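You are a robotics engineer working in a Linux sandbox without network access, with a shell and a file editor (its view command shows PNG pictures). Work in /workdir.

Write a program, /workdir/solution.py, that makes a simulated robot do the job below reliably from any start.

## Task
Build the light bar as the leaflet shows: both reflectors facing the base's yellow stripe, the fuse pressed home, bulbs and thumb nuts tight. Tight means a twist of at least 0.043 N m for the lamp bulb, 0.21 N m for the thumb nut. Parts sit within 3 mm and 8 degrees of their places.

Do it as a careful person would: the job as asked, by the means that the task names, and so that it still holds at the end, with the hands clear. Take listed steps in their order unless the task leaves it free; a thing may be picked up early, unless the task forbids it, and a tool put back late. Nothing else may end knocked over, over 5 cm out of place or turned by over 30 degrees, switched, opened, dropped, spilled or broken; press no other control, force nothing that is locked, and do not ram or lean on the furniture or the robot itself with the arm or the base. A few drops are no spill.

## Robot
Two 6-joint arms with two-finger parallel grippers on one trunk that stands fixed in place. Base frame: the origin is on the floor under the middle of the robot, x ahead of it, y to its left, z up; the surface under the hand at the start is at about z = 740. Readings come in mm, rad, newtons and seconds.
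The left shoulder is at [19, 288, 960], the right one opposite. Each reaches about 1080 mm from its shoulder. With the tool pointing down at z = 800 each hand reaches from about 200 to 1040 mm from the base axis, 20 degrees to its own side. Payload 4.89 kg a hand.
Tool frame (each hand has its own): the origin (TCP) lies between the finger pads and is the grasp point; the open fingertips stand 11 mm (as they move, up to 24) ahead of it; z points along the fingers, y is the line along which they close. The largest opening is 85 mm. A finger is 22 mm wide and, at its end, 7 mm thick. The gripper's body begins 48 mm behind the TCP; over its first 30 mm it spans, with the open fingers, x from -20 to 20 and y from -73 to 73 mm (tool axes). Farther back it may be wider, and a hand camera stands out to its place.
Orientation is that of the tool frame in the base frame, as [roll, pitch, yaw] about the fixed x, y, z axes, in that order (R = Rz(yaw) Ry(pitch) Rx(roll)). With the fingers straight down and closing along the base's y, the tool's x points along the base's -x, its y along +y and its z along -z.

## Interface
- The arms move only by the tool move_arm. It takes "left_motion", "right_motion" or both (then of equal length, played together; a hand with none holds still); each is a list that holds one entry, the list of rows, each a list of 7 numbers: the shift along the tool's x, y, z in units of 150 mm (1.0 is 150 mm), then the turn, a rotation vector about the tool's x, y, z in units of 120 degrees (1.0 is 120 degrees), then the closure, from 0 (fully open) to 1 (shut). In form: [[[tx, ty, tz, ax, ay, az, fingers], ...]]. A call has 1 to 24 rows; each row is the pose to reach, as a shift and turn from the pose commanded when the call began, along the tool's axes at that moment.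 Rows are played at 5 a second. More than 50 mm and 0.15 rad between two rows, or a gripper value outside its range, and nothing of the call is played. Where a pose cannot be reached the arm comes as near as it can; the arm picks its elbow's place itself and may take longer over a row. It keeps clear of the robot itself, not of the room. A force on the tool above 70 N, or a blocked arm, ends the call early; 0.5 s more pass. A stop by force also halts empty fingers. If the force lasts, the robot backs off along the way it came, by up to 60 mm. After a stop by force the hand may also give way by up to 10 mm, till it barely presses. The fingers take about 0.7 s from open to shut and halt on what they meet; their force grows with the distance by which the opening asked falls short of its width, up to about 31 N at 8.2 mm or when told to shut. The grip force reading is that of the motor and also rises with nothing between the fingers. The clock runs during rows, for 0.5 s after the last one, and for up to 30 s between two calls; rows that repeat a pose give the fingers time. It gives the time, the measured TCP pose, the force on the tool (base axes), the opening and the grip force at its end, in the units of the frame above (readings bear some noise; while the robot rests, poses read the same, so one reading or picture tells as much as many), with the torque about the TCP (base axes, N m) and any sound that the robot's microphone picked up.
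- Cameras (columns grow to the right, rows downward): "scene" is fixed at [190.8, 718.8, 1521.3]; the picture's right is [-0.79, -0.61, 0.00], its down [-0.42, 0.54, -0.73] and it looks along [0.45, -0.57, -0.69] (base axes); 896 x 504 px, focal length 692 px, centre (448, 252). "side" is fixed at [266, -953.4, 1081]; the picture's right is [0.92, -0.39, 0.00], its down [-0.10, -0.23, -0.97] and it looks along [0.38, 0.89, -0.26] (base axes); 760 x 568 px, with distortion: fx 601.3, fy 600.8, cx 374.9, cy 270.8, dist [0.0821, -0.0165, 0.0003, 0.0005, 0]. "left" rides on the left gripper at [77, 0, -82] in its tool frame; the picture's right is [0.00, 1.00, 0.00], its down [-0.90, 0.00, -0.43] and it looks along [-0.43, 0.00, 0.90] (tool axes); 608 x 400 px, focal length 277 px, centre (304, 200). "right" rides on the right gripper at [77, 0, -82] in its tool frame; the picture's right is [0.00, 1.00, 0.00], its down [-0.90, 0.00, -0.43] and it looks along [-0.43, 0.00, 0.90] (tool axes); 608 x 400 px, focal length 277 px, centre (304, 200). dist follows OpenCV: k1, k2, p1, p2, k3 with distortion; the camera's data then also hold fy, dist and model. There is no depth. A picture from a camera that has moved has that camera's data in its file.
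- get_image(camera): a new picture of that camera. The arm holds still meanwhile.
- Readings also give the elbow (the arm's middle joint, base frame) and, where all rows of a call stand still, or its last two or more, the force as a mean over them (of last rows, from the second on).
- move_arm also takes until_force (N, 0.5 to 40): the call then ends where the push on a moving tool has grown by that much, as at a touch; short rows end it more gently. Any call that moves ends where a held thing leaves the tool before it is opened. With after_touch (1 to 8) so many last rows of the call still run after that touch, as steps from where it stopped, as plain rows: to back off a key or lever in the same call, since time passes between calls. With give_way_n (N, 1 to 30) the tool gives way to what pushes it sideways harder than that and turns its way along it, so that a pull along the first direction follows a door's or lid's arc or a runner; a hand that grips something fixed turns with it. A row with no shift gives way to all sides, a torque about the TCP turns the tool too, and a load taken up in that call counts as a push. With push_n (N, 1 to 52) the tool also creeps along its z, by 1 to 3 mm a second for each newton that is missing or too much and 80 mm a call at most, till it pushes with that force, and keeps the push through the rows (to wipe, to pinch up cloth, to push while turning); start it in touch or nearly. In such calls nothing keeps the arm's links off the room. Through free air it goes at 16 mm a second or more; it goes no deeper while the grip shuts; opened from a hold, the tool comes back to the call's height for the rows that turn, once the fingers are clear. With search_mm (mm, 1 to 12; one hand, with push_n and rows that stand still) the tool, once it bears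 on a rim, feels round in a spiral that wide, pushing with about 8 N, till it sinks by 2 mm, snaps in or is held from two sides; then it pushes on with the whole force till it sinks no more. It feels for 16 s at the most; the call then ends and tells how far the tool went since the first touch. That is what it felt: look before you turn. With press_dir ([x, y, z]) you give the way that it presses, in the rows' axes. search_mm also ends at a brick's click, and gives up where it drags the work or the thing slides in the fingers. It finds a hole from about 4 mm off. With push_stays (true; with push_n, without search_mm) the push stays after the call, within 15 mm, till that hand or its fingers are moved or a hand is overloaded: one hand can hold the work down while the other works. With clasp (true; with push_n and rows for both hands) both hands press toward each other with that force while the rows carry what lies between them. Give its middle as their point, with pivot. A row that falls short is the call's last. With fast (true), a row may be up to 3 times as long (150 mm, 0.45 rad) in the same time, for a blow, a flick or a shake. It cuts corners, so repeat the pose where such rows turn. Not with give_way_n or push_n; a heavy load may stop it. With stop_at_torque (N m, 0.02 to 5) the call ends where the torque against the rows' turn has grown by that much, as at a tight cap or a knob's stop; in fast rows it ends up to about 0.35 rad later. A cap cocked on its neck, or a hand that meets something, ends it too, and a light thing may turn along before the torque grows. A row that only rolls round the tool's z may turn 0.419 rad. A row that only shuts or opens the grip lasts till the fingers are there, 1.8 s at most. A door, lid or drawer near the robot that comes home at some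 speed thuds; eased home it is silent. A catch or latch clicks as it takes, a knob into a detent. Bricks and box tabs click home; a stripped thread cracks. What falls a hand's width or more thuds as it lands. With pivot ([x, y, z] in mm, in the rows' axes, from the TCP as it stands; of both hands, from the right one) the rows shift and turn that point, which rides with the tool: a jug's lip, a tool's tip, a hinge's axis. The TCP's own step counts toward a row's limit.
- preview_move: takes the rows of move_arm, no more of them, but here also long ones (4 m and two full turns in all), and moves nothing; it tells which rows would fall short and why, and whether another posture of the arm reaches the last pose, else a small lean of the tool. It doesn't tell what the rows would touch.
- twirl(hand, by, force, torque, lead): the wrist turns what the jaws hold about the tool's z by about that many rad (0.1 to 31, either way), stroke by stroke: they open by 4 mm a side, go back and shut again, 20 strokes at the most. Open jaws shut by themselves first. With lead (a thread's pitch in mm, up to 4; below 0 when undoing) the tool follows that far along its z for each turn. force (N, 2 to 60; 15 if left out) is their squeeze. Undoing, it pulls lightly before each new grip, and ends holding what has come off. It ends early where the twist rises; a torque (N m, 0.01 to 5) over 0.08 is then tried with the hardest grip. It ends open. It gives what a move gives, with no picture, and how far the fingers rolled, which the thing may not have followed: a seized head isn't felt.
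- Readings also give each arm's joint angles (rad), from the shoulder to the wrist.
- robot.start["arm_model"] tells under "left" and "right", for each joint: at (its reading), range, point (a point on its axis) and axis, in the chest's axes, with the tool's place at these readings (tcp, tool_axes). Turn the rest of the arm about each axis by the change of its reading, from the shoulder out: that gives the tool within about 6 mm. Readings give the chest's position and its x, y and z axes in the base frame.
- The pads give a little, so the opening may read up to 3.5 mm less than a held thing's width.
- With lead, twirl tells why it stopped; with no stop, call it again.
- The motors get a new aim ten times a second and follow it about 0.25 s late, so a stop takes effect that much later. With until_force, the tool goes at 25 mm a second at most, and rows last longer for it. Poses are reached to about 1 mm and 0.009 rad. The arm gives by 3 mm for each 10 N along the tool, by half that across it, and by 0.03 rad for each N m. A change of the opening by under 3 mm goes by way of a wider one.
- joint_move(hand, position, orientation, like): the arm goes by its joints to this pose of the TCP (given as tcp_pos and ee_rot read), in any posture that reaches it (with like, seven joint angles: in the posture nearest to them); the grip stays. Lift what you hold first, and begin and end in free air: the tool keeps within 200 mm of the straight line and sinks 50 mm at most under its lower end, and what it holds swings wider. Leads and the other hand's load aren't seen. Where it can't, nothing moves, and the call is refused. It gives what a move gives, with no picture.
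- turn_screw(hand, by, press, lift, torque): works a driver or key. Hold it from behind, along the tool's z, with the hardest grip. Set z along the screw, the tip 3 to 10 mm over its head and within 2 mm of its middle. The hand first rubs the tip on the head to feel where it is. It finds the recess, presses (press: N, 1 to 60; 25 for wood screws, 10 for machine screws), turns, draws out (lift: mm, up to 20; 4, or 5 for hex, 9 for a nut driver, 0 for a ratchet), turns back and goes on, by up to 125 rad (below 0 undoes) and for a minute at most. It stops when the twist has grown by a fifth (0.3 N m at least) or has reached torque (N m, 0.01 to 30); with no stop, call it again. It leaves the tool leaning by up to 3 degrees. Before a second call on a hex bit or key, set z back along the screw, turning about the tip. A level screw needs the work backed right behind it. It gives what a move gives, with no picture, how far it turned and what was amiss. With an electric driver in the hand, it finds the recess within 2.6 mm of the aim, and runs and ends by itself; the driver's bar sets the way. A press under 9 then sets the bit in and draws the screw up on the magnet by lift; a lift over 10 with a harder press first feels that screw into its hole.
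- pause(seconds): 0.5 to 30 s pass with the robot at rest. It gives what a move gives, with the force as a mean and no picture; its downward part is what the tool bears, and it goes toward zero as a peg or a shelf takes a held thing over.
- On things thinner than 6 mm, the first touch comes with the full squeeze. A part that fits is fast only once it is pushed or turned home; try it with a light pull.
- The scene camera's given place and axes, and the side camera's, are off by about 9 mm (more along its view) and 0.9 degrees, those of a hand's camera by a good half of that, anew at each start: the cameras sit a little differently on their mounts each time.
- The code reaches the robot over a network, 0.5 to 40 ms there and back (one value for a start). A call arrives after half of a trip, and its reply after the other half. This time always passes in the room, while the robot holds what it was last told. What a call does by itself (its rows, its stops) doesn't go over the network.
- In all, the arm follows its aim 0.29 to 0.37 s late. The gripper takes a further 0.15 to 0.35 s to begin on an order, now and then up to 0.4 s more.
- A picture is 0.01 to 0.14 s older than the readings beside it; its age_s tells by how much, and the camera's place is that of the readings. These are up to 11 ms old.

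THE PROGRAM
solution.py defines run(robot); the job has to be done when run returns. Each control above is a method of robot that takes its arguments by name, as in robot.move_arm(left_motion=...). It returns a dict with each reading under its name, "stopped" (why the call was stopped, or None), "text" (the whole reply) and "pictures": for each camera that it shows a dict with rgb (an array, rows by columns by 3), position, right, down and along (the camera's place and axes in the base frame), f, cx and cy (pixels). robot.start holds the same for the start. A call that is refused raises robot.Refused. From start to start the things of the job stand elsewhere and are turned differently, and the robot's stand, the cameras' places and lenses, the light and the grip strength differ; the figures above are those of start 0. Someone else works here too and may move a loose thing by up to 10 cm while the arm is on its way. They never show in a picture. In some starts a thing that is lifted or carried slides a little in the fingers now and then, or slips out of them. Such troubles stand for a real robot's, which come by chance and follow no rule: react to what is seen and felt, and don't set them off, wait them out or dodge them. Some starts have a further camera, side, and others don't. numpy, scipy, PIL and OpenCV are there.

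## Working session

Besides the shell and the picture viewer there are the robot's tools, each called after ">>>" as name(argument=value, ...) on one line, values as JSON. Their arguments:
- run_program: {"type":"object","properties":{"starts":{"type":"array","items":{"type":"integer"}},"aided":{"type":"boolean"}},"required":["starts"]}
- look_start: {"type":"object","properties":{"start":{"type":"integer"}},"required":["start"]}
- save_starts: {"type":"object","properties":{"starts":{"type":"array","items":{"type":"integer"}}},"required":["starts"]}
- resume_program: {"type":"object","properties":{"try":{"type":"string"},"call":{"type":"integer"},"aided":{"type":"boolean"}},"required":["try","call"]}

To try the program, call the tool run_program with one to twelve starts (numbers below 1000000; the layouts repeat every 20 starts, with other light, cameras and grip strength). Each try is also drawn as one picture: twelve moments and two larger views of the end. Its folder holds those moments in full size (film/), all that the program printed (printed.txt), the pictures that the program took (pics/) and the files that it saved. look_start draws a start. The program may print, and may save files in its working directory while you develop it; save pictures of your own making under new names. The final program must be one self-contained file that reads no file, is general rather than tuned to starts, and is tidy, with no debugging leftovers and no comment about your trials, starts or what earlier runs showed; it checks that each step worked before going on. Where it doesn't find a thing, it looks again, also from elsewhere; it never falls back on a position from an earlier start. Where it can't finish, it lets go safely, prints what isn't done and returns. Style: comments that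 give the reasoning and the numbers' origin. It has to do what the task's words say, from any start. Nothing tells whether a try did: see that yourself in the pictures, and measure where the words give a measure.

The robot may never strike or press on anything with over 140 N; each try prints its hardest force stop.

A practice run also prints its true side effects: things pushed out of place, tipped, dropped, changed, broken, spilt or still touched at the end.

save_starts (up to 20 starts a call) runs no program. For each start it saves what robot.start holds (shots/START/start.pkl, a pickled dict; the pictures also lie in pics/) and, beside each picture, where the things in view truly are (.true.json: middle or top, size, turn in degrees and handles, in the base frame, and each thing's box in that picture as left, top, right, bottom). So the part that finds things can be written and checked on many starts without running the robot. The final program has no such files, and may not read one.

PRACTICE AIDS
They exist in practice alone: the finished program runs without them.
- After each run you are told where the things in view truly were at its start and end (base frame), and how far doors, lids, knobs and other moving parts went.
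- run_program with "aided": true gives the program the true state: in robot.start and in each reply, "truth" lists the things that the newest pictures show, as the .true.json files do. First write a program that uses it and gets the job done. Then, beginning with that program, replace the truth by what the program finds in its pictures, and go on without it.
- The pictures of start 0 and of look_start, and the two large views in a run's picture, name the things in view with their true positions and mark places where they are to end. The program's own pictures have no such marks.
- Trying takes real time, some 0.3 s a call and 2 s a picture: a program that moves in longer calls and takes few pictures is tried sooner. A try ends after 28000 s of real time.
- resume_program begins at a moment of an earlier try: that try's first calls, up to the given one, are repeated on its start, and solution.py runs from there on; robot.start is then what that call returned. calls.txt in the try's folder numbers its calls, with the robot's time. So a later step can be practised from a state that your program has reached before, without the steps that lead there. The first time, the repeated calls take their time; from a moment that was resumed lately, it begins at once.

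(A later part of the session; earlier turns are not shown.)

>>> run_program(starts=[20,21,22,23,24,25,26,27,28,29,30,31], aided=true)

```text
start 20: the program ran to its end; ended at 1433 s after 619 calls; force stops 0; side effects: none; picture: runs/010_start20/film.png
truly, at the start (base frame, mm): light bar base middle [719.0, -56.0, 802.0], turned -91.0 degrees; thrust bush middle [573.0, -63.0, 745.0], turned -31.0 degrees; gear wheel middle [591.0, 219.0, 749.0], turned -32.0 degrees; worm motor middle [504.0, 258.0, 749.0], turned -35.0 degrees; lamp reflector middle [729.0, 477.0, 770.0], turned -170.0 degrees; lens dome middle [784.0, 327.0, 794.0], turned -107.0 degrees; thrust bush middle [534.0, -193.0, 745.0], turned -47.0 degrees; gear wheel middle [486.0, -427.0, 749.0], turned -94.0 degrees; worm motor middle [483.0, -267.0, 749.0], turned 59.0 degrees; lamp reflector middle [602.0, -477.0, 770.0], turned -89.0 degrees; lens dome middle [783.0, -357.0, 794.0], turned -42.0 degrees; diamond mirror middle [714.0, 202.0, 775.0], turned -42.0 degrees; centre cover middle [581.0, -321.0, 790.0], turned -4.0 degrees; lamp bulb middle [637.0, 337.0, 764.0], turned 69.0 degrees; thumb nut middle [578.0, -134.0, 748.0], turned 84.0 degrees; lamp bulb middle [599.0, 286.0, 764.0], turned -101.0 degrees
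truly, at the end (base frame, mm): light bar base middle [718.0, -56.0, 802.0], turned -91.0 degrees; thrust bush middle [722.0, 49.0, 759.0], turned -50.0 degrees; gear wheel middle [721.0, 50.0, 773.0], turned 89.0 degrees; worm motor middle [745.0, 16.0, 769.0], turned -91.0 degrees; lamp reflector middle [724.0, 50.0, 804.0], turned -91.0 degrees; lens dome middle [721.0, 41.0, 808.0], turned 89.0 degrees; thrust bush middle [716.0, -160.0, 759.0], turned -38.0 degrees; gear wheel middle [716.0, -160.0, 773.0], turned 89.0 degrees; worm motor middle [741.0, -128.0, 769.0], turned -91.0 degrees; lamp reflector middle [718.0, -161.0, 804.0], turned -92.0 degrees; lens dome middle [716.0, -152.0, 808.0], turned -92.0 degrees; diamond mirror middle [719.0, -56.0, 789.0], turned -136.0 degrees; centre cover middle [719.0, -56.0, 812.0], turned 89.0 degrees; lamp bulb middle [721.0, 49.0, 801.0], turned 38.0 degrees; thumb nut middle [758.0, -56.0, 859.0], turned 55.0 degrees; lamp bulb middle [716.0, -161.0, 801.0], turned -127.0 degrees
The light bar is built.
real 2044 cpu 66 MB 257

start 21: the program ran to its end; ended at 1674 s after 747 calls; force stops 0; side effects: none; picture: runs/010_start21/film.png
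truly, at the start (base frame, mm): light bar base middle [753.0, -140.0, 802.0], turned -94.0 degrees; thrust bush middle [726.0, -378.0, 745.0], turned 88.0 degrees; gear wheel middle [519.0, 157.0, 749.0], turned -103.0 degrees; worm motor middle [930.0, 189.0, 749.0], turned -20.0 degrees; lamp reflector middle [601.0, 160.0, 770.0], turned -71.0 degrees; lens dome middle [738.0, 177.0, 794.0], turned 17.0 degrees; thrust bush middle [609.0, -240.0, 745.0], turned -95.0 degrees; gear wheel middle [511.0, -317.0, 749.0], turned -156.0 degrees; worm motor middle [529.0, -223.0, 749.0], turned -170.0 degrees; lamp reflector middle [578.0, -591.0, 770.0], turned -12.0 degrees; lens dome middle [836.0, -459.0, 794.0], turned 92.0 degrees; diamond mirror middle [606.0, -160.0, 775.0], turned 156.0 degrees; centre cover middle [676.0, -464.0, 790.0], turned -83.0 degrees; lamp bulb middle [537.0, 243.0, 764.0], turned -114.0 degrees; thumb nut middle [505.0, -61.0, 748.0], turned -106.0 degrees; lamp bulb middle [633.0, -38.0, 764.0], turned -150.0 degrees
truly, at the end (base frame, mm): light bar base middle [753.0, -140.0, 802.0], turned -94.0 degrees; thrust bush middle [747.0, -245.0, 759.0], turned 139.0 degrees; gear wheel middle [760.0, -35.0, 773.0], turned -94.0 degrees; worm motor middle [782.0, -71.0, 769.0], turned -94.0 degrees; lamp reflector middle [763.0, -35.0, 804.0], turned -94.0 degrees; lens dome middle [759.0, -44.0, 808.0], turned 86.0 degrees; thrust bush middle [759.0, -35.0, 759.0], turned -140.0 degrees; gear wheel middle [746.0, -245.0, 773.0], turned -94.0 degrees; worm motor middle [772.0, -213.0, 769.0], turned -94.0 degrees; lamp reflector middle [748.0, -245.0, 804.0], turned -94.0 degrees; lens dome middle [746.0, -236.0, 808.0], turned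 -94.0 degrees; diamond mirror middle [753.0, -140.0, 789.0], turned -138.0 degrees; centre cover middle [752.0, -140.0, 812.0], turned 86.0 degrees; lamp bulb middle [760.0, -35.0, 801.0], turned -139.0 degrees; thumb nut middle [713.0, -137.0, 859.0], turned -153.0 degrees; lamp bulb middle [746.0, -245.0, 801.0], turned -168.0 degrees
Trying again: the fuse is not between the fingers.
Trying again: the fuse is not between the fingers.
Trying again: the fuse is not between the fingers.
Trying again: the fuse is not between the fingers.
GIVEN UP Trouble('the fuse could not be fitted') 
Trying again: the mirror is not where it was.
Trying again: the mirror has shifted in the fingers.
Not fitted: fuse.
real 2106 cpu 101 MB 258

start 22: the program ran to its end; ended at 1832 s after 840 calls; force stops 0; side effects: none; picture: runs/010_start22/film.png
truly, at the start (base frame, mm): light bar base middle [785.0, -80.0, 802.0], turned -90.0 degrees; thrust bush middle [544.0, 3.0, 745.0], turned -145.0 degrees; gear wheel middle [773.0, 303.0, 749.0], turned 126.0 degrees; worm motor middle [729.0, 211.0, 749.0], turned -148.0 degrees; lamp reflector middle [709.0, 420.0, 770.0], turned 112.0 degrees; lens dome middle [972.0, 231.0, 794.0], turned 133.0 degrees; thrust bush middle [560.0, -120.0, 745.0], turned 130.0 degrees; gear wheel middle [625.0, -279.0, 749.0], turned 161.0 degrees; worm motor middle [579.0, -409.0, 749.0], turned 163.0 degrees; lamp reflector middle [741.0, -369.0, 770.0], turned -133.0 degrees; lens dome middle [893.0, -468.0, 794.0], turned 126.0 degrees; diamond mirror middle [548.0, 298.0, 775.0], turned -54.0 degrees; centre cover middle [688.0, -590.0, 790.0], turned 70.0 degrees; lamp bulb middle [892.0, -54.0, 764.0], turned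 -89.0 degrees; thumb nut middle [849.0, -306.0, 748.0], turned -57.0 degrees; lamp bulb middle [674.0, 22.0, 764.0], turned 87.0 degrees
truly, at the end (base frame, mm): light bar base middle [785.0, -80.0, 802.0], turned -90.0 degrees; thrust bush middle [785.0, 25.0, 759.0], turned -144.0 degrees; gear wheel middle [785.0, 25.0, 773.0], turned 90.0 degrees; worm motor middle [809.0, -8.0, 769.0], turned -90.0 degrees; lamp reflector middle [787.0, 25.0, 804.0], turned -90.0 degrees; lens dome middle [784.0, 17.0, 808.0], turned -90.0 degrees; thrust bush middle [786.0, -185.0, 759.0], turned 113.0 degrees; gear wheel middle [785.0, -185.0, 773.0], turned -90.0 degrees; worm motor middle [809.0, -152.0, 769.0], turned -90.0 degrees; lamp reflector middle [788.0, -184.0, 804.0], turned -90.0 degrees; lens dome middle [785.0, -177.0, 808.0], turned -90.0 degrees; diamond mirror middle [785.0, -80.0, 789.0], turned -134.0 degrees; centre cover middle [785.0, -80.0, 812.0], turned -90.0 degrees; lamp bulb middle [785.0, -185.0, 801.0], turned -75.0 degrees; thumb nut middle [745.0, -80.0, 859.0], turned -144.0 degrees; lamp bulb middle [785.0, 25.0, 801.0], turned 80.0 degrees
Trying again: the fuse is not between the fingers.
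Trying again: the fuse is not between the fingers.
Trying again: the fuse is not between the fingers.
Trying again: the fuse is not between the fingers.
Trying again: the fuse is not between the fingers.
GIVEN UP Trouble('the fuse could not be fitted') 
Trying again: the red dome has slipped out of the fingers.
Trying again: the red dome has slipped out of the fingers.
Trying again: the red dome has slipped out of the fingers.
Not fitted: fuse.
real 2172 cpu 101 MB 254

start 23: the program ran to its end; ended at 1877 s after 861 calls; force stops 0; side effects: none; picture: runs/010_start23/film.png
truly, at the start (base frame, mm): light bar base middle [802.0, -97.0, 802.0], turned -93.0 degrees; thrust bush middle [835.0, -355.0, 745.0], turned 48.0 degrees; gear wheel middle [580.0, 121.0, 749.0], turned -96.0 degrees; worm motor middle [608.0, 370.0, 749.0], turned 137.0 degrees; lamp reflector middle [660.0, 103.0, 770.0], turned 8.0 degrees; lens dome middle [815.0, 212.0, 794.0], turned -70.0 degrees; thrust bush middle [676.0, -298.0, 745.0], turned 88.0 degrees; gear wheel middle [599.0, -394.0, 749.0], turned -87.0 degrees; worm motor middle [784.0, -587.0, 749.0], turned -38.0 degrees; lamp reflector middle [626.0, -230.0, 770.0], turned -22.0 degrees; lens dome middle [937.0, -478.0, 794.0], turned -90.0 degrees; diamond mirror middle [623.0, 183.0, 775.0], turned 102.0 degrees; centre cover middle [686.0, -406.0, 790.0], turned 0.0 degrees; lamp bulb middle [556.0, 52.0, 764.0], turned 3.0 degrees; thumb nut middle [587.0, -155.0, 748.0], turned 36.0 degrees; lamp bulb middle [604.0, 244.0, 764.0], turned -63.0 degrees
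truly, at the end (base frame, mm): light bar base middle [802.0, -97.0, 802.0], turned -93.0 degrees; thrust bush middle [797.0, -202.0, 759.0], turned -151.0 degrees; gear wheel middle [808.0, 8.0, 773.0], turned -92.0 degrees; worm motor middle [830.0, -27.0, 769.0], turned -93.0 degrees; lamp reflector middle [811.0, 8.0, 804.0], turned -93.0 degrees; lens dome middle [807.0, -2.0, 808.0], turned 87.0 degrees; thrust bush middle [808.0, 7.0, 759.0], turned 160.0 degrees; gear wheel middle [798.0, -202.0, 773.0], turned -93.0 degrees; worm motor middle [823.0, -170.0, 769.0], turned -93.0 degrees; lamp reflector middle [800.0, -202.0, 804.0], turned -94.0 degrees; lens dome middle [797.0, -194.0, 808.0], turned -93.0 degrees; diamond mirror middle [621.0, -255.0, 775.0], turned 90.0 degrees; centre cover middle [801.0, -98.0, 812.0], turned 87.0 degrees; lamp bulb middle [797.0, -202.0, 801.0], turned -16.0 degrees; thumb nut middle [762.0, -95.0, 859.0], turned 0.0 degrees; lamp bulb middle [808.0, 7.0, 801.0], turned -48.0 degrees
Trying again: the motor is not where it was.
Trying again: the fuse is not where it was.
Trying again: the fuse is not between the fingers.
Trying again: the fuse is not between the fingers.
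Trying again: the mirror has shifted in the fingers.
Trying again: the mirror has shifted in the fingers.
Trying again: the mirror has shifted in the fingers.
Trying again: the mirror has shifted in the fingers.
Trying again: the mirror has shifted in the fingers.
GIVEN UP Trouble('the mirror could not be fitted') 
Not fitted: mirror.
real 2392 cpu 95 MB 258

start 24: the program ran to its end; ended at 1620 s after 744 calls; force stops 0; side effects: none; picture: runs/010_start24/film.png
truly, at the start (base frame, mm): light bar base middle [800.0, -25.0, 802.0], turned -95.0 degrees; thrust bush middle [649.0, -63.0, 745.0], turned -177.0 degrees; gear wheel middle [659.0, 241.0, 749.0], turned -100.0 degrees; worm motor middle [763.0, 239.0, 749.0], turned 53.0 degrees; lamp reflector middle [603.0, 397.0, 770.0], turned -111.0 degrees; lens dome middle [749.0, 398.0, 794.0], turned 164.0 degrees; thrust bush middle [589.0, -88.0, 745.0], turned 76.0 degrees; gear wheel middle [633.0, -183.0, 749.0], turned -16.0 degrees; worm motor middle [596.0, -359.0, 749.0], turned -23.0 degrees; lamp reflector middle [573.0, -444.0, 770.0], turned 101.0 degrees; lens dome middle [1002.0, -346.0, 794.0], turned 41.0 degrees; diamond mirror middle [548.0, 166.0, 775.0], turned 169.0 degrees; centre cover middle [794.0, -473.0, 790.0], turned -121.0 degrees; lamp bulb middle [583.0, 301.0, 764.0], turned -23.0 degrees; thumb nut middle [552.0, -210.0, 748.0], turned -133.0 degrees; lamp bulb middle [554.0, 118.0, 764.0], turned -24.0 degrees
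truly, at the end (base frame, mm): light bar base middle [800.0, -25.0, 802.0], turned -95.0 degrees; thrust bush middle [809.0, 79.0, 759.0], turned -151.0 degrees; gear wheel middle [809.0, 79.0, 773.0], turned 85.0 degrees; worm motor middle [830.0, 44.0, 769.0], turned -94.0 degrees; lamp reflector middle [811.0, 79.0, 804.0], turned -94.0 degrees; lens dome middle [808.0, 70.0, 808.0], turned 85.0 degrees; thrust bush middle [792.0, -130.0, 759.0], turned 80.0 degrees; gear wheel middle [792.0, -130.0, 773.0], turned 85.0 degrees; worm motor middle [818.0, -98.0, 769.0], turned -95.0 degrees; lamp reflector middle [794.0, -130.0, 804.0], turned -95.0 degrees; lens dome middle [793.0, -122.0, 808.0], turned -95.0 degrees; diamond mirror middle [800.0, -25.0, 789.0], turned 130.0 degrees; centre cover middle [801.0, -25.0, 812.0], turned -94.0 degrees; lamp bulb middle [808.0, 80.0, 801.0], turned -16.0 degrees; thumb nut middle [760.0, -22.0, 859.0], turned -166.0 degrees; lamp bulb middle [791.0, -130.0, 801.0], turned -74.0 degrees
Trying again: the fuse is not between the fingers.
The light bar is built.
real 2299 cpu 71 MB 255

start 25: the program ran to its end; ended at 1590 s after 716 calls; force stops 0; side effects: none; picture: runs/010_start25/film.png
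truly, at the start (base frame, mm): light bar base middle [812.0, 68.0, 802.0], turned -91.0 degrees; thrust bush middle [604.0, 271.0, 745.0], turned 30.0 degrees; gear wheel middle [620.0, 524.0, 749.0], turned 135.0 degrees; worm motor middle [726.0, 565.0, 749.0], turned 71.0 degrees; lamp reflector middle [711.0, 384.0, 770.0], turned -56.0 degrees; lens dome middle [929.0, 451.0, 794.0], turned 118.0 degrees; thrust bush middle [540.0, -126.0, 745.0], turned 133.0 degrees; gear wheel middle [646.0, -134.0, 749.0], turned -107.0 degrees; worm motor middle [565.0, -290.0, 749.0], turned 21.0 degrees; lamp reflector middle [781.0, -303.0, 770.0], turned 91.0 degrees; lens dome middle [906.0, -323.0, 794.0], turned -87.0 degrees; diamond mirror middle [609.0, 455.0, 775.0], turned -98.0 degrees; centre cover middle [652.0, -304.0, 790.0], turned 19.0 degrees; lamp bulb middle [792.0, 285.0, 764.0], turned -164.0 degrees; thumb nut middle [676.0, 19.0, 748.0], turned 72.0 degrees; lamp bulb middle [711.0, 318.0, 764.0], turned 111.0 degrees
truly, at the end (base frame, mm): light bar base middle [812.0, 69.0, 802.0], turned -91.0 degrees; thrust bush middle [813.0, 173.0, 759.0], turned 20.0 degrees; gear wheel middle [813.0, 174.0, 773.0], turned 90.0 degrees; worm motor middle [837.0, 140.0, 769.0], turned -90.0 degrees; lamp reflector middle [815.0, 174.0, 804.0], turned -91.0 degrees; lens dome middle [813.0, 165.0, 808.0], turned 89.0 degrees; thrust bush middle [811.0, -36.0, 759.0], turned 158.0 degrees; gear wheel middle [811.0, -36.0, 773.0], turned -90.0 degrees; worm motor middle [835.0, -3.0, 769.0], turned -90.0 degrees; lamp reflector middle [814.0, -36.0, 804.0], turned -90.0 degrees; lens dome middle [811.0, -27.0, 808.0], turned -91.0 degrees; diamond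 mirror middle [812.0, 69.0, 789.0], turned -136.0 degrees; centre cover middle [812.0, 67.0, 812.0], turned 90.0 degrees; lamp bulb middle [811.0, -36.0, 801.0], turned 171.0 degrees; thumb nut middle [852.0, 68.0, 859.0], turned 44.0 degrees; lamp bulb middle [813.0, 174.0, 801.0], turned 124.0 degrees
Trying again: the bush is not where it was.
Trying again: the motor has slipped out of the fingers.
Trying again: the fuse has slipped out of the fingers.
Trying again: neither hand can take the fuse to its place.
Trying again: neither hand can take the fuse to its place.
Trying again: neither hand can take the fuse to its place.
Trying again: neither hand can take the fuse to its place.
GIVEN UP Trouble('the fuse could not be fitted') 
Not fitted: fuse.
real 2100 cpu 80 MB 254

start 26: the program ran to its end; ended at 1633 s after 744 calls; force stops 0; side effects: none; picture: runs/010_start26/film.png
truly, at the start (base frame, mm): light bar base middle [735.0, -30.0, 802.0], turned -90.0 degrees; thrust bush middle [621.0, -89.0, 745.0], turned 13.0 degrees; gear wheel middle [638.0, 260.0, 749.0], turned 50.0 degrees; worm motor middle [843.0, 434.0, 749.0], turned 83.0 degrees; lamp reflector middle [578.0, 336.0, 770.0], turned -1.0 degrees; lens dome middle [786.0, 292.0, 794.0], turned 89.0 degrees; thrust bush middle [581.0, -221.0, 745.0], turned 24.0 degrees; gear wheel middle [509.0, -275.0, 749.0], turned -92.0 degrees; worm motor middle [549.0, -346.0, 749.0], turned -110.0 degrees; lamp reflector middle [849.0, -215.0, 770.0], turned -77.0 degrees; lens dome middle [700.0, -335.0, 794.0], turned -82.0 degrees; diamond mirror middle [576.0, 180.0, 775.0], turned 77.0 degrees; centre cover middle [677.0, -505.0, 790.0], turned 71.0 degrees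; lamp bulb middle [687.0, 460.0, 764.0], turned -8.0 degrees; thumb nut middle [612.0, -163.0, 748.0], turned 133.0 degrees; lamp bulb middle [514.0, -29.0, 764.0], turned -71.0 degrees
truly, at the end (base frame, mm): light bar base middle [735.0, -30.0, 802.0], turned -90.0 degrees; thrust bush middle [736.0, 76.0, 759.0], turned -7.0 degrees; gear wheel middle [735.0, 76.0, 773.0], turned -90.0 degrees; worm motor middle [760.0, 41.0, 769.0], turned -90.0 degrees; lamp reflector middle [738.0, 76.0, 804.0], turned -89.0 degrees; lens dome middle [736.0, 67.0, 808.0], turned 90.0 degrees; thrust bush middle [736.0, -135.0, 759.0], turned 14.0 degrees; gear wheel middle [735.0, -135.0, 773.0], turned -90.0 degrees; worm motor middle [759.0, -101.0, 769.0], turned -90.0 degrees; lamp reflector middle [737.0, -135.0, 804.0], turned -90.0 degrees; lens dome middle [736.0, -126.0, 808.0], turned -90.0 degrees; diamond mirror middle [736.0, -30.0, 789.0], turned 46.0 degrees; centre cover middle [736.0, -30.0, 812.0], turned -90.0 degrees; lamp bulb middle [735.0, 75.0, 801.0], turned -41.0 degrees; thumb nut middle [775.0, -30.0, 859.0], turned 115.0 degrees; lamp bulb middle [735.0, -135.0, 801.0], turned -93.0 degrees
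Trying again: the motor has slipped out of the fingers.
Trying again: the fuse is not between the fingers.
Trying again: the fuse is not between the fingers.
Trying again: the fuse is not between the fingers.
Trying again: the fuse is not between the fingers.
GIVEN UP Trouble('the fuse could not be fitted') 
Not fitted: fuse.
real 2038 cpu 92 MB 261

start 27: the program ran to its end; ended at 1594 s after 752 calls; force stops 0; side effects: none; picture: runs/010_start27/film.png
truly, at the start (base frame, mm): light bar base middle [678.0, -113.0, 802.0], turned -92.0 degrees; thrust bush middle [491.0, 84.0, 745.0], turned 50.0 degrees; gear wheel middle [411.0, 86.0, 749.0], turned -88.0 degrees; worm motor middle [697.0, 244.0, 749.0], turned -166.0 degrees; lamp reflector middle [537.0, 166.0, 770.0], turned 162.0 degrees; lens dome middle [568.0, 292.0, 794.0], turned 81.0 degrees; thrust bush middle [455.0, -415.0, 745.0], turned -101.0 degrees; gear wheel middle [501.0, -317.0, 749.0], turned 32.0 degrees; worm motor middle [512.0, -436.0, 749.0], turned 11.0 degrees; lamp reflector middle [562.0, -611.0, 770.0], turned 104.0 degrees; lens dome middle [827.0, -505.0, 794.0], turned 103.0 degrees; diamond mirror middle [524.0, -119.0, 775.0], turned 35.0 degrees; centre cover middle [622.0, -436.0, 790.0], turned 5.0 degrees; lamp bulb middle [412.0, -15.0, 764.0], turned -158.0 degrees; thumb nut middle [493.0, -183.0, 748.0], turned 110.0 degrees; lamp bulb middle [550.0, 45.0, 764.0], turned -160.0 degrees
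truly, at the end (base frame, mm): light bar base middle [677.0, -113.0, 802.0], turned -92.0 degrees; thrust bush middle [681.0, -9.0, 759.0], turned 48.0 degrees; gear wheel middle [681.0, -9.0, 773.0], turned -92.0 degrees; lamp reflector middle [683.0, -9.0, 804.0], turned -92.0 degrees; lens dome middle [681.0, -17.0, 808.0], turned 88.0 degrees; thrust bush middle [674.0, -218.0, 759.0], turned -88.0 degrees; gear wheel middle [674.0, -218.0, 773.0], turned 88.0 degrees; worm motor middle [699.0, -185.0, 769.0], turned -92.0 degrees; lamp reflector middle [676.0, -219.0, 804.0], turned -92.0 degrees; lens dome middle [674.0, -210.0, 808.0], turned -92.0 degrees; diamond mirror middle [677.0, -113.0, 789.0], turned 44.0 degrees; centre cover middle [678.0, -113.0, 812.0], turned 88.0 degrees; lamp bulb middle [673.0, -218.0, 801.0], turned 168.0 degrees; thumb nut middle [637.0, -112.0, 859.0], turned 78.0 degrees; lamp bulb middle [681.0, -8.0, 801.0], turned -169.0 degrees; thumb nut middle [717.0, -115.0, 859.0], turned 113.0 degrees
Trying again: the fuse is not between the fingers.
The light bar is built.
real 2088 cpu 72 MB 256

start 28: the program ran to its end; ended at 1496 s after 674 calls; force stops 0; side effects: none; picture: runs/010_start28/film.png
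truly, at the start (base frame, mm): light bar base middle [818.0, 37.0, 802.0], turned -94.0 degrees; thrust bush middle [687.0, -39.0, 745.0], turned -96.0 degrees; gear wheel middle [600.0, 280.0, 749.0], turned 8.0 degrees; worm motor middle [578.0, 368.0, 749.0], turned 161.0 degrees; lamp reflector middle [748.0, 281.0, 770.0], turned -77.0 degrees; lens dome middle [1034.0, 289.0, 794.0], turned 78.0 degrees; thrust bush middle [626.0, -153.0, 745.0], turned 2.0 degrees; gear wheel middle [833.0, -424.0, 749.0], turned -45.0 degrees; worm motor middle [616.0, -236.0, 749.0], turned 134.0 degrees; lamp reflector middle [628.0, -321.0, 770.0], turned -95.0 degrees; lens dome middle [854.0, -249.0, 794.0], turned 92.0 degrees; diamond mirror middle [700.0, 478.0, 775.0], turned -29.0 degrees; centre cover middle [712.0, -269.0, 790.0], turned -10.0 degrees; lamp bulb middle [685.0, 94.0, 764.0], turned -132.0 degrees; thumb nut middle [650.0, -90.0, 748.0], turned -166.0 degrees; lamp bulb middle [670.0, 350.0, 764.0], turned 156.0 degrees
truly, at the end (base frame, mm): light bar base middle [818.0, 37.0, 802.0], turned -94.0 degrees; thrust bush middle [824.0, 141.0, 759.0], turned -78.0 degrees; gear wheel middle [825.0, 141.0, 773.0], turned -94.0 degrees; worm motor middle [847.0, 107.0, 769.0], turned -94.0 degrees; lamp reflector middle [827.0, 142.0, 804.0], turned -94.0 degrees; lens dome middle [824.0, 133.0, 808.0], turned 86.0 degrees; thrust bush middle [812.0, -68.0, 759.0], turned 11.0 degrees; gear wheel middle [812.0, -67.0, 773.0], turned 86.0 degrees; worm motor middle [837.0, -36.0, 769.0], turned -94.0 degrees; lamp reflector middle [814.0, -67.0, 804.0], turned -93.0 degrees; lens dome middle [812.0, -59.0, 808.0], turned -94.0 degrees; diamond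 mirror middle [818.0, 36.0, 789.0], turned -138.0 degrees; centre cover middle [818.0, 37.0, 812.0], turned 86.0 degrees; lamp bulb middle [811.0, -68.0, 801.0], turned -136.0 degrees; thumb nut middle [858.0, 34.0, 859.0], turned -178.0 degrees; lamp bulb middle [825.0, 142.0, 801.0], turned 152.0 degrees
The light bar is built.
real 2200 cpu 66 MB 257

start 29: the program ran to its end; ended at 166 s after 95 calls; force stops 0; side effects: none; picture: runs/010_start29/film.png
truly, at the start (base frame, mm): light bar base middle [722.0, -66.0, 802.0], turned -88.0 degrees; thrust bush middle [596.0, 35.0, 745.0], turned -89.0 degrees; gear wheel middle [538.0, 154.0, 749.0], turned 54.0 degrees; worm motor middle [456.0, 122.0, 749.0], turned 24.0 degrees; lamp reflector middle [689.0, 166.0, 770.0], turned -27.0 degrees; lens dome middle [647.0, 351.0, 794.0], turned -69.0 degrees; thrust bush middle [565.0, -107.0, 745.0], turned 9.0 degrees; gear wheel middle [483.0, -293.0, 749.0], turned -87.0 degrees; worm motor middle [564.0, -316.0, 749.0], turned -65.0 degrees; lamp reflector middle [534.0, -495.0, 770.0], turned -18.0 degrees; lens dome middle [826.0, -447.0, 794.0], turned 25.0 degrees; diamond mirror middle [505.0, 283.0, 775.0], turned 178.0 degrees; centre cover middle [664.0, -387.0, 790.0], turned 10.0 degrees; lamp bulb middle [505.0, -177.0, 764.0], turned -125.0 degrees; thumb nut middle [447.0, -110.0, 748.0], turned 163.0 degrees; lamp bulb middle [609.0, 175.0, 764.0], turned -107.0 degrees
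truly, at the end (base frame, mm): light bar base middle [722.0, -66.0, 802.0], turned -88.0 degrees; thrust bush middle [596.0, 35.0, 745.0], turned -89.0 degrees; gear wheel middle [538.0, 154.0, 749.0], turned 54.0 degrees; worm motor middle [456.0, 122.0, 749.0], turned 24.0 degrees; lamp reflector middle [689.0, 166.0, 770.0], turned -27.0 degrees; lens dome middle [647.0, 351.0, 794.0], turned -69.0 degrees; thrust bush middle [565.0, -107.0, 745.0], turned 9.0 degrees; gear wheel middle [483.0, -293.0, 749.0], turned -87.0 degrees; worm motor middle [564.0, -316.0, 749.0], turned -65.0 degrees; lamp reflector middle [534.0, -495.0, 770.0], turned -18.0 degrees; lens dome middle [826.0, -447.0, 794.0], turned 25.0 degrees; diamond mirror middle [505.0, 283.0, 775.0], turned 178.0 degrees; centre cover middle [664.0, -387.0, 790.0], turned 10.0 degrees; lamp bulb middle [505.0, -177.0, 764.0], turned -125.0 degrees; thumb nut middle [447.0, -110.0, 748.0], turned 163.0 degrees; lamp bulb middle [609.0, 175.0, 764.0], turned -107.0 degrees
Stopping: the leaflet is not to be seen.
Not fitted: bush, bush, gear, gear, motor, motor, bulb, bulb, reflector, reflector, fuse, mirror, red dome, amber dome, cover, thumb nut, thumb nut.
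real 164 cpu 12 MB 167

start 30: the program ran to its end; ended at 1723 s after 812 calls; force stops 0; side effects: none; picture: runs/010_start30/film.png
truly, at the start (base frame, mm): light bar base middle [815.0, -133.0, 802.0], turned -94.0 degrees; thrust bush middle [691.0, -193.0, 745.0], turned -137.0 degrees; gear wheel middle [587.0, 190.0, 749.0], turned -112.0 degrees; worm motor middle [714.0, 102.0, 749.0], turned 83.0 degrees; lamp reflector middle [642.0, 323.0, 770.0], turned 170.0 degrees; lens dome middle [799.0, 306.0, 794.0], turned 135.0 degrees; thrust bush middle [684.0, -73.0, 745.0], turned -13.0 degrees; gear wheel middle [593.0, -353.0, 749.0], turned 165.0 degrees; worm motor middle [589.0, -460.0, 749.0], turned -38.0 degrees; lamp reflector middle [617.0, -541.0, 770.0], turned 88.0 degrees; lens dome middle [962.0, -433.0, 794.0], turned 4.0 degrees; diamond mirror middle [877.0, 114.0, 775.0], turned -110.0 degrees; centre cover middle [743.0, -463.0, 790.0], turned 7.0 degrees; lamp bulb middle [563.0, -69.0, 764.0], turned -170.0 degrees; thumb nut middle [603.0, -177.0, 748.0], turned 142.0 degrees; lamp bulb middle [555.0, -142.0, 764.0], turned 122.0 degrees
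truly, at the end (base frame, mm): light bar base middle [814.0, -133.0, 802.0], turned -94.0 degrees; thrust bush middle [807.0, -237.0, 759.0], turned 171.0 degrees; gear wheel middle [821.0, -28.0, 773.0], turned 86.0 degrees; worm motor middle [844.0, -63.0, 769.0], turned -94.0 degrees; lamp reflector middle [824.0, -29.0, 804.0], turned -94.0 degrees; lens dome middle [821.0, -36.0, 808.0], turned 86.0 degrees; thrust bush middle [821.0, -28.0, 759.0], turned -42.0 degrees; gear wheel middle [807.0, -238.0, 773.0], turned -94.0 degrees; worm motor middle [834.0, -206.0, 769.0], turned -94.0 degrees; lamp reflector middle [809.0, -238.0, 804.0], turned -94.0 degrees; lens dome middle [807.0, -228.0, 808.0], turned -94.0 degrees; diamond mirror middle [815.0, -133.0, 789.0], turned -139.0 degrees; centre cover middle [814.0, -132.0, 812.0], turned 86.0 degrees; lamp bulb middle [822.0, -28.0, 801.0], turned -164.0 degrees; thumb nut middle [774.0, -130.0, 859.0], turned 116.0 degrees; lamp bulb middle [807.0, -237.0, 801.0], turned 101.0 degrees
Trying again: the fuse is not between the fingers.
Trying again: the fuse is not between the fingers.
Trying again: the fuse is not between the fingers.
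Trying again: the fuse is not between the fingers.
The light bar is built.
real 2251 cpu 87 MB 254

start 31: the program ran to its end; ended at 1697 s after 742 calls; force stops 0; side effects: none; picture: runs/010_start31/film.png
truly, at the start (base frame, mm): light bar base middle [712.0, 52.0, 802.0], turned -91.0 degrees; thrust bush middle [453.0, 221.0, 745.0], turned -5.0 degrees; gear wheel middle [555.0, 246.0, 749.0], turned -103.0 degrees; worm motor middle [562.0, 418.0, 749.0], turned 44.0 degrees; lamp reflector middle [753.0, 302.0, 770.0], turned 50.0 degrees; lens dome middle [761.0, 486.0, 794.0], turned -96.0 degrees; thrust bush middle [493.0, -70.0, 745.0], turned -108.0 degrees; gear wheel middle [495.0, -174.0, 749.0], turned -146.0 degrees; worm motor middle [506.0, -265.0, 749.0], turned -29.0 degrees; lamp reflector middle [498.0, -405.0, 770.0], turned 19.0 degrees; lens dome middle [728.0, -353.0, 794.0], turned -97.0 degrees; diamond mirror middle [568.0, 325.0, 775.0], turned -35.0 degrees; centre cover middle [603.0, -252.0, 790.0], turned -3.0 degrees; lamp bulb middle [653.0, 358.0, 764.0], turned 134.0 degrees; thumb nut middle [474.0, -7.0, 748.0], turned -78.0 degrees; lamp bulb middle [560.0, 98.0, 764.0], turned -30.0 degrees
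truly, at the end (base frame, mm): light bar base middle [712.0, 52.0, 802.0], turned -91.0 degrees; thrust bush middle [715.0, 156.0, 759.0], turned 11.0 degrees; gear wheel middle [715.0, 157.0, 773.0], turned 88.0 degrees; worm motor middle [738.0, 122.0, 769.0], turned -92.0 degrees; lamp reflector middle [718.0, 157.0, 804.0], turned -92.0 degrees; lens dome middle [714.0, 147.0, 808.0], turned 88.0 degrees; thrust bush middle [710.0, -53.0, 759.0], turned -109.0 degrees; gear wheel middle [709.0, -54.0, 773.0], turned -91.0 degrees; worm motor middle [734.0, -20.0, 769.0], turned -92.0 degrees; lamp reflector middle [711.0, -54.0, 804.0], turned -92.0 degrees; lens dome middle [710.0, -45.0, 808.0], turned -91.0 degrees; diamond mirror middle [713.0, 52.0, 789.0], turned -47.0 degrees; centre cover middle [712.0, 51.0, 812.0], turned 89.0 degrees; lamp bulb middle [715.0, 157.0, 801.0], turned 127.0 degrees; thumb nut middle [672.0, 53.0, 859.0], turned -124.0 degrees; lamp bulb middle [709.0, -53.0, 801.0], turned -37.0 degrees
Trying again: the fuse is not between the fingers.
Trying again: the fuse is not between the fingers.
Trying again: the mirror is not where it was.
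The light bar is built.
real 2281 cpu 80 MB 266
```

```bash
cd /workdir/src; wc -l *; cat k_handler.py l_fitter.py
```

```text
   84 a_geom.py
  143 b_shape.py
   52 c_hand.py
  159 d_parts.py
  170 e_view.py
  274 f_fit.py
  186 g_arm.py
  123 h_world.py
  145 i_plan.py
  148 j_scout.py
  194 k_handler.py
  150 l_fitter.py
 1828 total
# ---------------------------------------------------------------------------
# Taking things, and putting them in their seats
# ---------------------------------------------------------------------------

class Seat:
    """A part's place on the base, or on the holder.

    Its gates are the heights above it at which the part enters a close fit,
    and proud is how far above it the part comes to rest before it is fastened.
    """

    def __init__(self, host, kind, place, gates, proud=0.0):
        self.host, self.kind, self.place, self.gates, self.proud = host, kind, place, gates, proud
        self.thing = None

    @property
    def pose(self):
        return self.host.pose @ self.place

    @property
    def done(self):
        return bool(self.thing and self.thing.seated)

    def holds(self, thing):
        """Whether a thing is seen to sit here, with some margin to the job's 3 mm and 8 degrees."""
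        return not thing.lost and alike(self.kind, thing.pose, self.pose, 2.6, deg(5))


STUDS = Shape([lathe([(2.9, ROOF), (2.9, STUD_TOP - 2), (2, STUD_TOP)], "steel", 12, at=shift(y=side * STUD_Y))
               for side in BOTH], 0.7)


class Handler:
    def __init__(self, pilot, scout):
        self.pilot, self.scout, self.bench = pilot, scout, pilot.bench

    def sight(self, thing, views, leeway=6.0, least=LIKELY):
        """Measure a thing anew. Gives whether it is still about where it was."""
        T, merit = refine(thing.kind, thing.pose, views, self.bench.bodies(thing), leeway)
        note("sight", thing.kind.name, (T - thing.pose)[:3, 3], np.degrees(yaw_of(T @ inv(thing.pose))).round(2), round(merit, 2))
        if merit > least:
            self.bench.place(thing, T)
        return merit > least

    def locate(self, seat, view):
        """Measure anew what a seat belongs to. Under the domes, little but the studs shows of the base."""
        host = seat.host
        if seat.kind in (COVER, NUT):
            others = self.bench.bodies(host)
            T = fit(STUDS, host.pose, [view], (0.3, 0.3, 1e-3, 1e-5, 1e-5, 0.002), others=others)
            note("studs", (T - host.pose)[:3, 3], np.degrees(yaw_of(T @ inv(host.pose))).round(2), round(edge_match(STUDS, T, [view], others), 2))
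            if edge_match(STUDS, T, [view], others) > LIKELY:
                self.bench.place(host, T)
        elif not self.sight(host, [view], least=SURE) and seat.kind not in (RED, AMBER):
            host.lose("is not where it was")

    # Taking

    def approach(self, thing, goal, upright, least):
        """Bring a hand over a thing, and plan its move from what that hand's camera sees."""
        move = Planner(self.pilot, thing).next_move(thing.pose, goal, upright)
        for _ in range(4):
            if not self.sight(thing, [self.scout.picture(move.arm, shift(z=50) @ move.start @ move.grip)], least=least):
                thing.lose("is not where it was")
            seen, move = move, Planner(self.pilot, thing).next_move(thing.pose, goal, upright)
            if move.arm is seen.arm:
                break
        note("move", move.arm.side, round(move.cost, 2), move.pinch.width, np.degrees(np.pi - tilt_of(move.start @ move.grip)).round(), np.degrees(np.pi - tilt_of(move.goal @ move.grip)).round(), move.goal[:3, 3])
        return move

    def take(self, thing, move):
        arm, pinch, tool = move.arm, move.pinch, move.start @ move.grip
        arm.fingers(pinch.width + pinch.play)
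        self.pilot.travel(arm, tool)
        if arm.feel(tool) and gap(arm.pose, tool)[0] > 2.5:
            thing.lose("could not be reached: the fingers met something")
        arm.settle(tool, 0.8)
        miss = inv(arm.pose) @ tool
        arm.fingers(pinch.width - 6 if thing.kind is BULB else 0)  # glass gets three quarters of the full squeeze
        note("gripped", arm.width, pinch.width)
        if abs(arm.width - pinch.width) > 3.5:
            thing.lose("is not between the fingers")
        # The pads centre the part and square it up.
        arm.in_hand = shift(miss[0, 3], 0, miss[2, 3]) @ turn(y=rotvec(miss)[1]) @ inv(move.grip)
        arm.load, arm.held = thing, arm.width
        note(peek(arm))

    def measure(self, move):
        """See how the part lies in the hand. Gives the picture, and whether the part was made out in it."""
        arm, thing = move.arm, move.arm.load
        view = arm.look()
        T, merit, slid = refine_held(thing.kind, view.tool @ arm.in_hand, view, self.bench.bodies(thing), move.pinch.point)
        if merit > LIKELY:
            thing.pose, arm.in_hand = T, inv(view.tool) @ T
        return view, merit > LIKELY

    # Putting down

    def let_go(self, move):
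        arm = move.arm
        arm.load = None
        arm.fingers(move.pinch.width + move.pinch.play)
        self.pilot.travel(arm, shift(z=45) @ arm.aim)

    def set_down(self, move):
        """Leave the held thing on the bench or in the holder, at the move's goal."""
        arm, thing, holder = move.arm, move.arm.load, self.bench.holder
        places = [place for place in STANDS.get(thing.kind, ()) if not holder.lost and gap(holder.pose @ place, move.goal)[0] < 1]
        if places:
            self.insert(move, Seat(holder, thing.kind, places[0], [10]))
        else:
            self.pilot.travel(arm, move.goal @ inv(arm.in_hand))
            self.measure(move)
            if not arm.feel(shift(z=4) @ move.goal @ inv(arm.in_hand), 3):
                arm.push(7, 3)
        self.let_go(move)
        thing.pose = move.goal
        thing.lost = not self.sight(thing, [arm.look()])

    def recover(self, move):
        """After trouble, get the hand empty and into free air."""
        arm = move.arm
        with suppress(Trouble):
            arm.pause(1.0)  # if the part has gone, the fingers shut meanwhile
            if arm.load:
                return self.set_down(Planner(self.pilot, arm.load).refuge(move))
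        with suppress(Trouble):
            if arm.load:  # as a last resort, it is lowered onto whatever is below
                arm.load.lost = True
                arm.feel(at_height(arm.aim, BENCH), 3)
        with suppress(Trouble):
            self.let_go(move)

    # Inserting

    def seat_pose(self, arm, seat):
        """The tool's pose with the held part on its seat, turned no more than needed."""
        T = seat.pose
        if seat.kind is REFLECTOR:  # it has to fit both the post and the pins of the gear, which has some play
            gear = self.gear_under(seat).pose
            T = shift(*(gear - T)[:2, 3] * 0.7) @ T @ turn(z=wrap(yaw_of(gear) - yaw_of(T), np.pi))
        spin = yaw_of(inv(T) @ arm.pose @ arm.in_hand)
        if seat.kind.fold:
            spin -= wrap(spin, 2 * np.pi / seat.kind.fold)
        return T @ turn(z=spin) @ inv(arm.in_hand)

    def gear_under(self, seat):
        return min((part for part in self.bench.parts if part.kind is GEAR), key=lambda gear: gap(gear.pose, seat.pose)[0])

    def height(self, arm, seat):
        return (arm.pose @ arm.in_hand - seat.pose)[2, 3]

    def line_up(self, move, seat):
        """One picture tells both how the part lies in the hand and where its seat is, so the camera's errors cancel."""
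        view, seen = self.measure(move)
        if not seen:
            raise Trouble(f"the {seat.kind.name} has shifted in the fingers")
        self.locate(seat, view)
        return view

    def lower(self, move, seat):
        """Thread the part through the seat's gates. Gives whether it went all the way."""
        arm = move.arm
        for gate in seat.gates:
            if arm.feel(shift(z=gate + 3) @ self.seat_pose(arm, seat)):
                note("early touch", self.height(arm, seat))
                return False
            self.line_up(move, seat)
            arm.settle(shift(z=gate + 3) @ self.seat_pose(arm, seat))
        note("before push", (arm.pose @ arm.in_hand - seat.pose)[:3, 3])
        for options in ({}, {"search_mm": 3}, {}):  # the base is loose, so the push stays light
            arm.push(0 if options else self.height(arm, seat), 5, **options)
            note("pushed", options, (arm.pose @ arm.in_hand - seat.pose)[:3, 3], arm.force)
            if self.height(arm, seat) < seat.proud + 2.2:  # the lowest ledge that a part can catch on is 4 mm high
                return True
        return False

    def insert(self, move, seat):
        arm = move.arm
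        for _ in range(2):
            # From 30 mm above the first gate, the camera sees the seat past the part.
            self.pilot.travel(arm, shift(z=seat.gates[0] + 30) @ move.goal @ inv(arm.in_hand))
            view = self.line_up(move, seat)
            if seat.kind is REFLECTOR:
                self.sight(self.gear_under(seat), [view], 0)
            note(extra_look(self, arm, seat))
            above = at_height(self.seat_pose(arm, seat), arm.aim[2, 3] - 5)
            if gap(above, arm.aim)[0] > 5.5 and arm.reaches(above):
                arm.move(above)
            if self.lower(move, seat):
                return
        raise Trouble(f"the {seat.kind.name} does not go into its place")


# ---------------------------------------------------------------------------
# The assembly
# ---------------------------------------------------------------------------

def leaflet_steps(base):
    """The seats in the leaflet's order; those of one step may be filled either way round."""
    def on_posts(kind, z, *tops, proud=0.0):
        gates = [top - z for top in (*tops, POST_TOP)]
        return [Seat(base, kind, shift(side * POST_X, 0, z), gates, proud) for side in BOTH]

    return [
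        on_posts(BUSH, FLOOR),
        on_posts(GEAR, FLOOR + 10),
        [Seat(base, MOTOR, shift(side * CRADLE_X, CRADLE_Y - 18.5, 19.5), [5]) for side in BOTH],
        on_posts(BULB, 37, proud=5.5),
        on_posts(REFLECTOR, FLOOR + 20, 85),
        [Seat(base, FUSE, SOCKET @ shift(z=FLOOR), [10], 6.5)],
        [Seat(base, MIRROR, DIAGONAL @ shift(z=FLOOR), [12])],
        [Seat(base, RED, HALF @ shift(96.5, 0, FLOOR), [10])],
        [Seat(base, AMBER, shift(96.5, 0, FLOOR), [10])],
        [Seat(base, COVER, shift(z=22.5), [87, 18])],
        [Seat(base, NUT, shift(0, side * STUD_Y, 111), [14], 6.0) for side in BOTH],
    ]


# The torques are about half as much again as the job asks for.
Thread = namedtuple("Thread", "lead torque")
THREADS = {BULB: Thread(3.0, 0.07), NUT: Thread(1.0, 0.3)}


class Fitter:
    ATTEMPTS = 8  # grips for one seat

    def __init__(self, robot):
        self.bench = Bench()
        self.pilot = Pilot(robot, self.bench)
        self.scout = Scout(self.pilot)
        self.handler = Handler(self.pilot, self.scout)
        self.steps = leaflet_steps(self.bench.base)

    # Fastening

    def screw(self, arm, seat):
        """Twirl the held part down its thread till the twist shows it tight."""
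        thread, thing = THREADS[seat.kind], arm.load
        arm.load, rolled, stopped = None, 0.0, None
        needed = 2 * np.pi * seat.proud / thread.lead
        while not stopped and rolled < needed + 20:
            reply = arm.call("twirl", hand=arm.side, by=25, force=12, torque=thread.torque, lead=thread.lead)
            rolled += max(1.0, float(re.search(r"fingers rolled: (\S+)", reply["text"])[1]))
            stopped = reply["stopped"]
            note("twirl", stopped, rolled, self.handler.height(arm, seat))
        if "torque asked for" not in (stopped or "") or rolled < needed / 2:
            thing.lose("did not run down its thread")

    def press(self, arm, seat):
        """Press the held fuse home, and try it with a light pull."""
        for force in (10, 15, 20, 25, 30, 3, -2, 5):
            arm.push(2, force)
            note("press", force, self.handler.height(arm, seat), arm.force)

    # One seat

    def confirm(self, thing, seat, views):
        thing.pose = min(twins(thing.kind, seat.pose), key=lambda T: gap(T, thing.pose)[1])
        seen = self.handler.sight(thing, views, 3)
        note("SEATED", seat.kind.name, seen, (inv(seat.pose) @ thing.pose)[:3, 3], np.degrees(yaw_of(inv(seat.pose) @ thing.pose)).round(1))
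        if not (seen and seat.holds(thing)):
            thing.lose("does not seem to sit in its place")

    def install(self, move, seat):
        arm, thing = move.arm, move.arm.load
        self.handler.insert(move, seat)
        note(peek(arm))
        if seat.kind in THREADS:
            self.screw(arm, seat)
        elif seat.kind is FUSE:
            self.press(arm, seat)
        elif seat.kind is REFLECTOR and abs(angle := yaw_of(seat.pose @ inv(thing.pose))) > deg(2):
            arm.move(about(seat.pose[:3, 3], turn(z=angle)) @ arm.aim)  # its gear turns along
        seat.thing = thing
        self.handler.let_go(move)
        note(finger_press(self, arm, thing, seat))
        view = arm.look()
        self.handler.locate(seat, view)
        self.confirm(thing, seat, [view])

    def choose(self, seat):
        """The loose part for a seat; of two, the one on the seat's side."""
        things = [part for part in self.bench.parts if part.kind is seat.kind and not (part.seated or part.lost)]
        if not things or seat.host.lost:
            raise LookupError(f"the {(seat.host if things else seat).kind.name} is nowhere to be seen")
        return max(things, key=lambda thing: thing.pose[1, 3] * (seat.pose - seat.host.pose)[1, 3])

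    def fill(self, seat):
        """Get a part into a seat, whatever slips or is moved meanwhile."""
        for attempt in range(self.ATTEMPTS + 1):
            note("=====", seat.kind.name, attempt)
            move = None
            try:
                self.scout.search()
                if seat.thing and seat.holds(seat.thing):
                    seat.thing.seated = True
                    return
                seat.thing, thing = None, self.choose(seat)
                if attempt == self.ATTEMPTS:
                    break
                if seat.kind in (RED, AMBER, COVER):  # held, these hide the base, so that is measured first
                    arm = Planner(self.pilot, thing).next_move(thing.pose, seat.pose, False).arm
                    self.handler.sight(seat.host, self.scout.gaze(arm, seat.pose[:3, 3], 0, 250))
                move = self.handler.approach(thing, seat.pose, seat.kind in THREADS, LIKELY if attempt else SURE)
                self.handler.take(thing, move)
                if alike(seat.kind, move.goal, seat.pose, 1, 0.1):
                    self.install(move, seat)
                else:
                    self.handler.set_down(move)
            except Trouble as trouble:
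                print(f"Trying again: {trouble}.")
                if move:
                    self.handler.recover(move)
        raise Trouble(f"the {seat.kind.name} could not be fitted")

    # The whole job

    def build(self):
        self.scout.survey()
        for step in self.steps:
            # The hand that is already over the bench does its own side first.
            side = -sum(arm.sign for arm in self.pilot.parked)
            for seat in sorted(step, key=lambda seat: -side * seat.pose[1, 3]):
                if not seat.done:
                    note(checkpoint(self))
                    self.fill(seat)

    def finish(self):
        note(checkpoint(self))
        for arm in self.pilot.arms:
            with suppress(Trouble):
                self.pilot.park(arm)
        undone = [seat.kind.name for step in self.steps for seat in step if not seat.done]
        print(f"Not fitted: {', '.join(undone)}." if undone else "The light bar is built.")


def run(robot):
    fitter = Fitter(robot)
    try:
        fitter.build()
    except (Trouble, LookupError) as trouble:
        print(f"Stopping: {trouble}.")
    fitter.finish()
```

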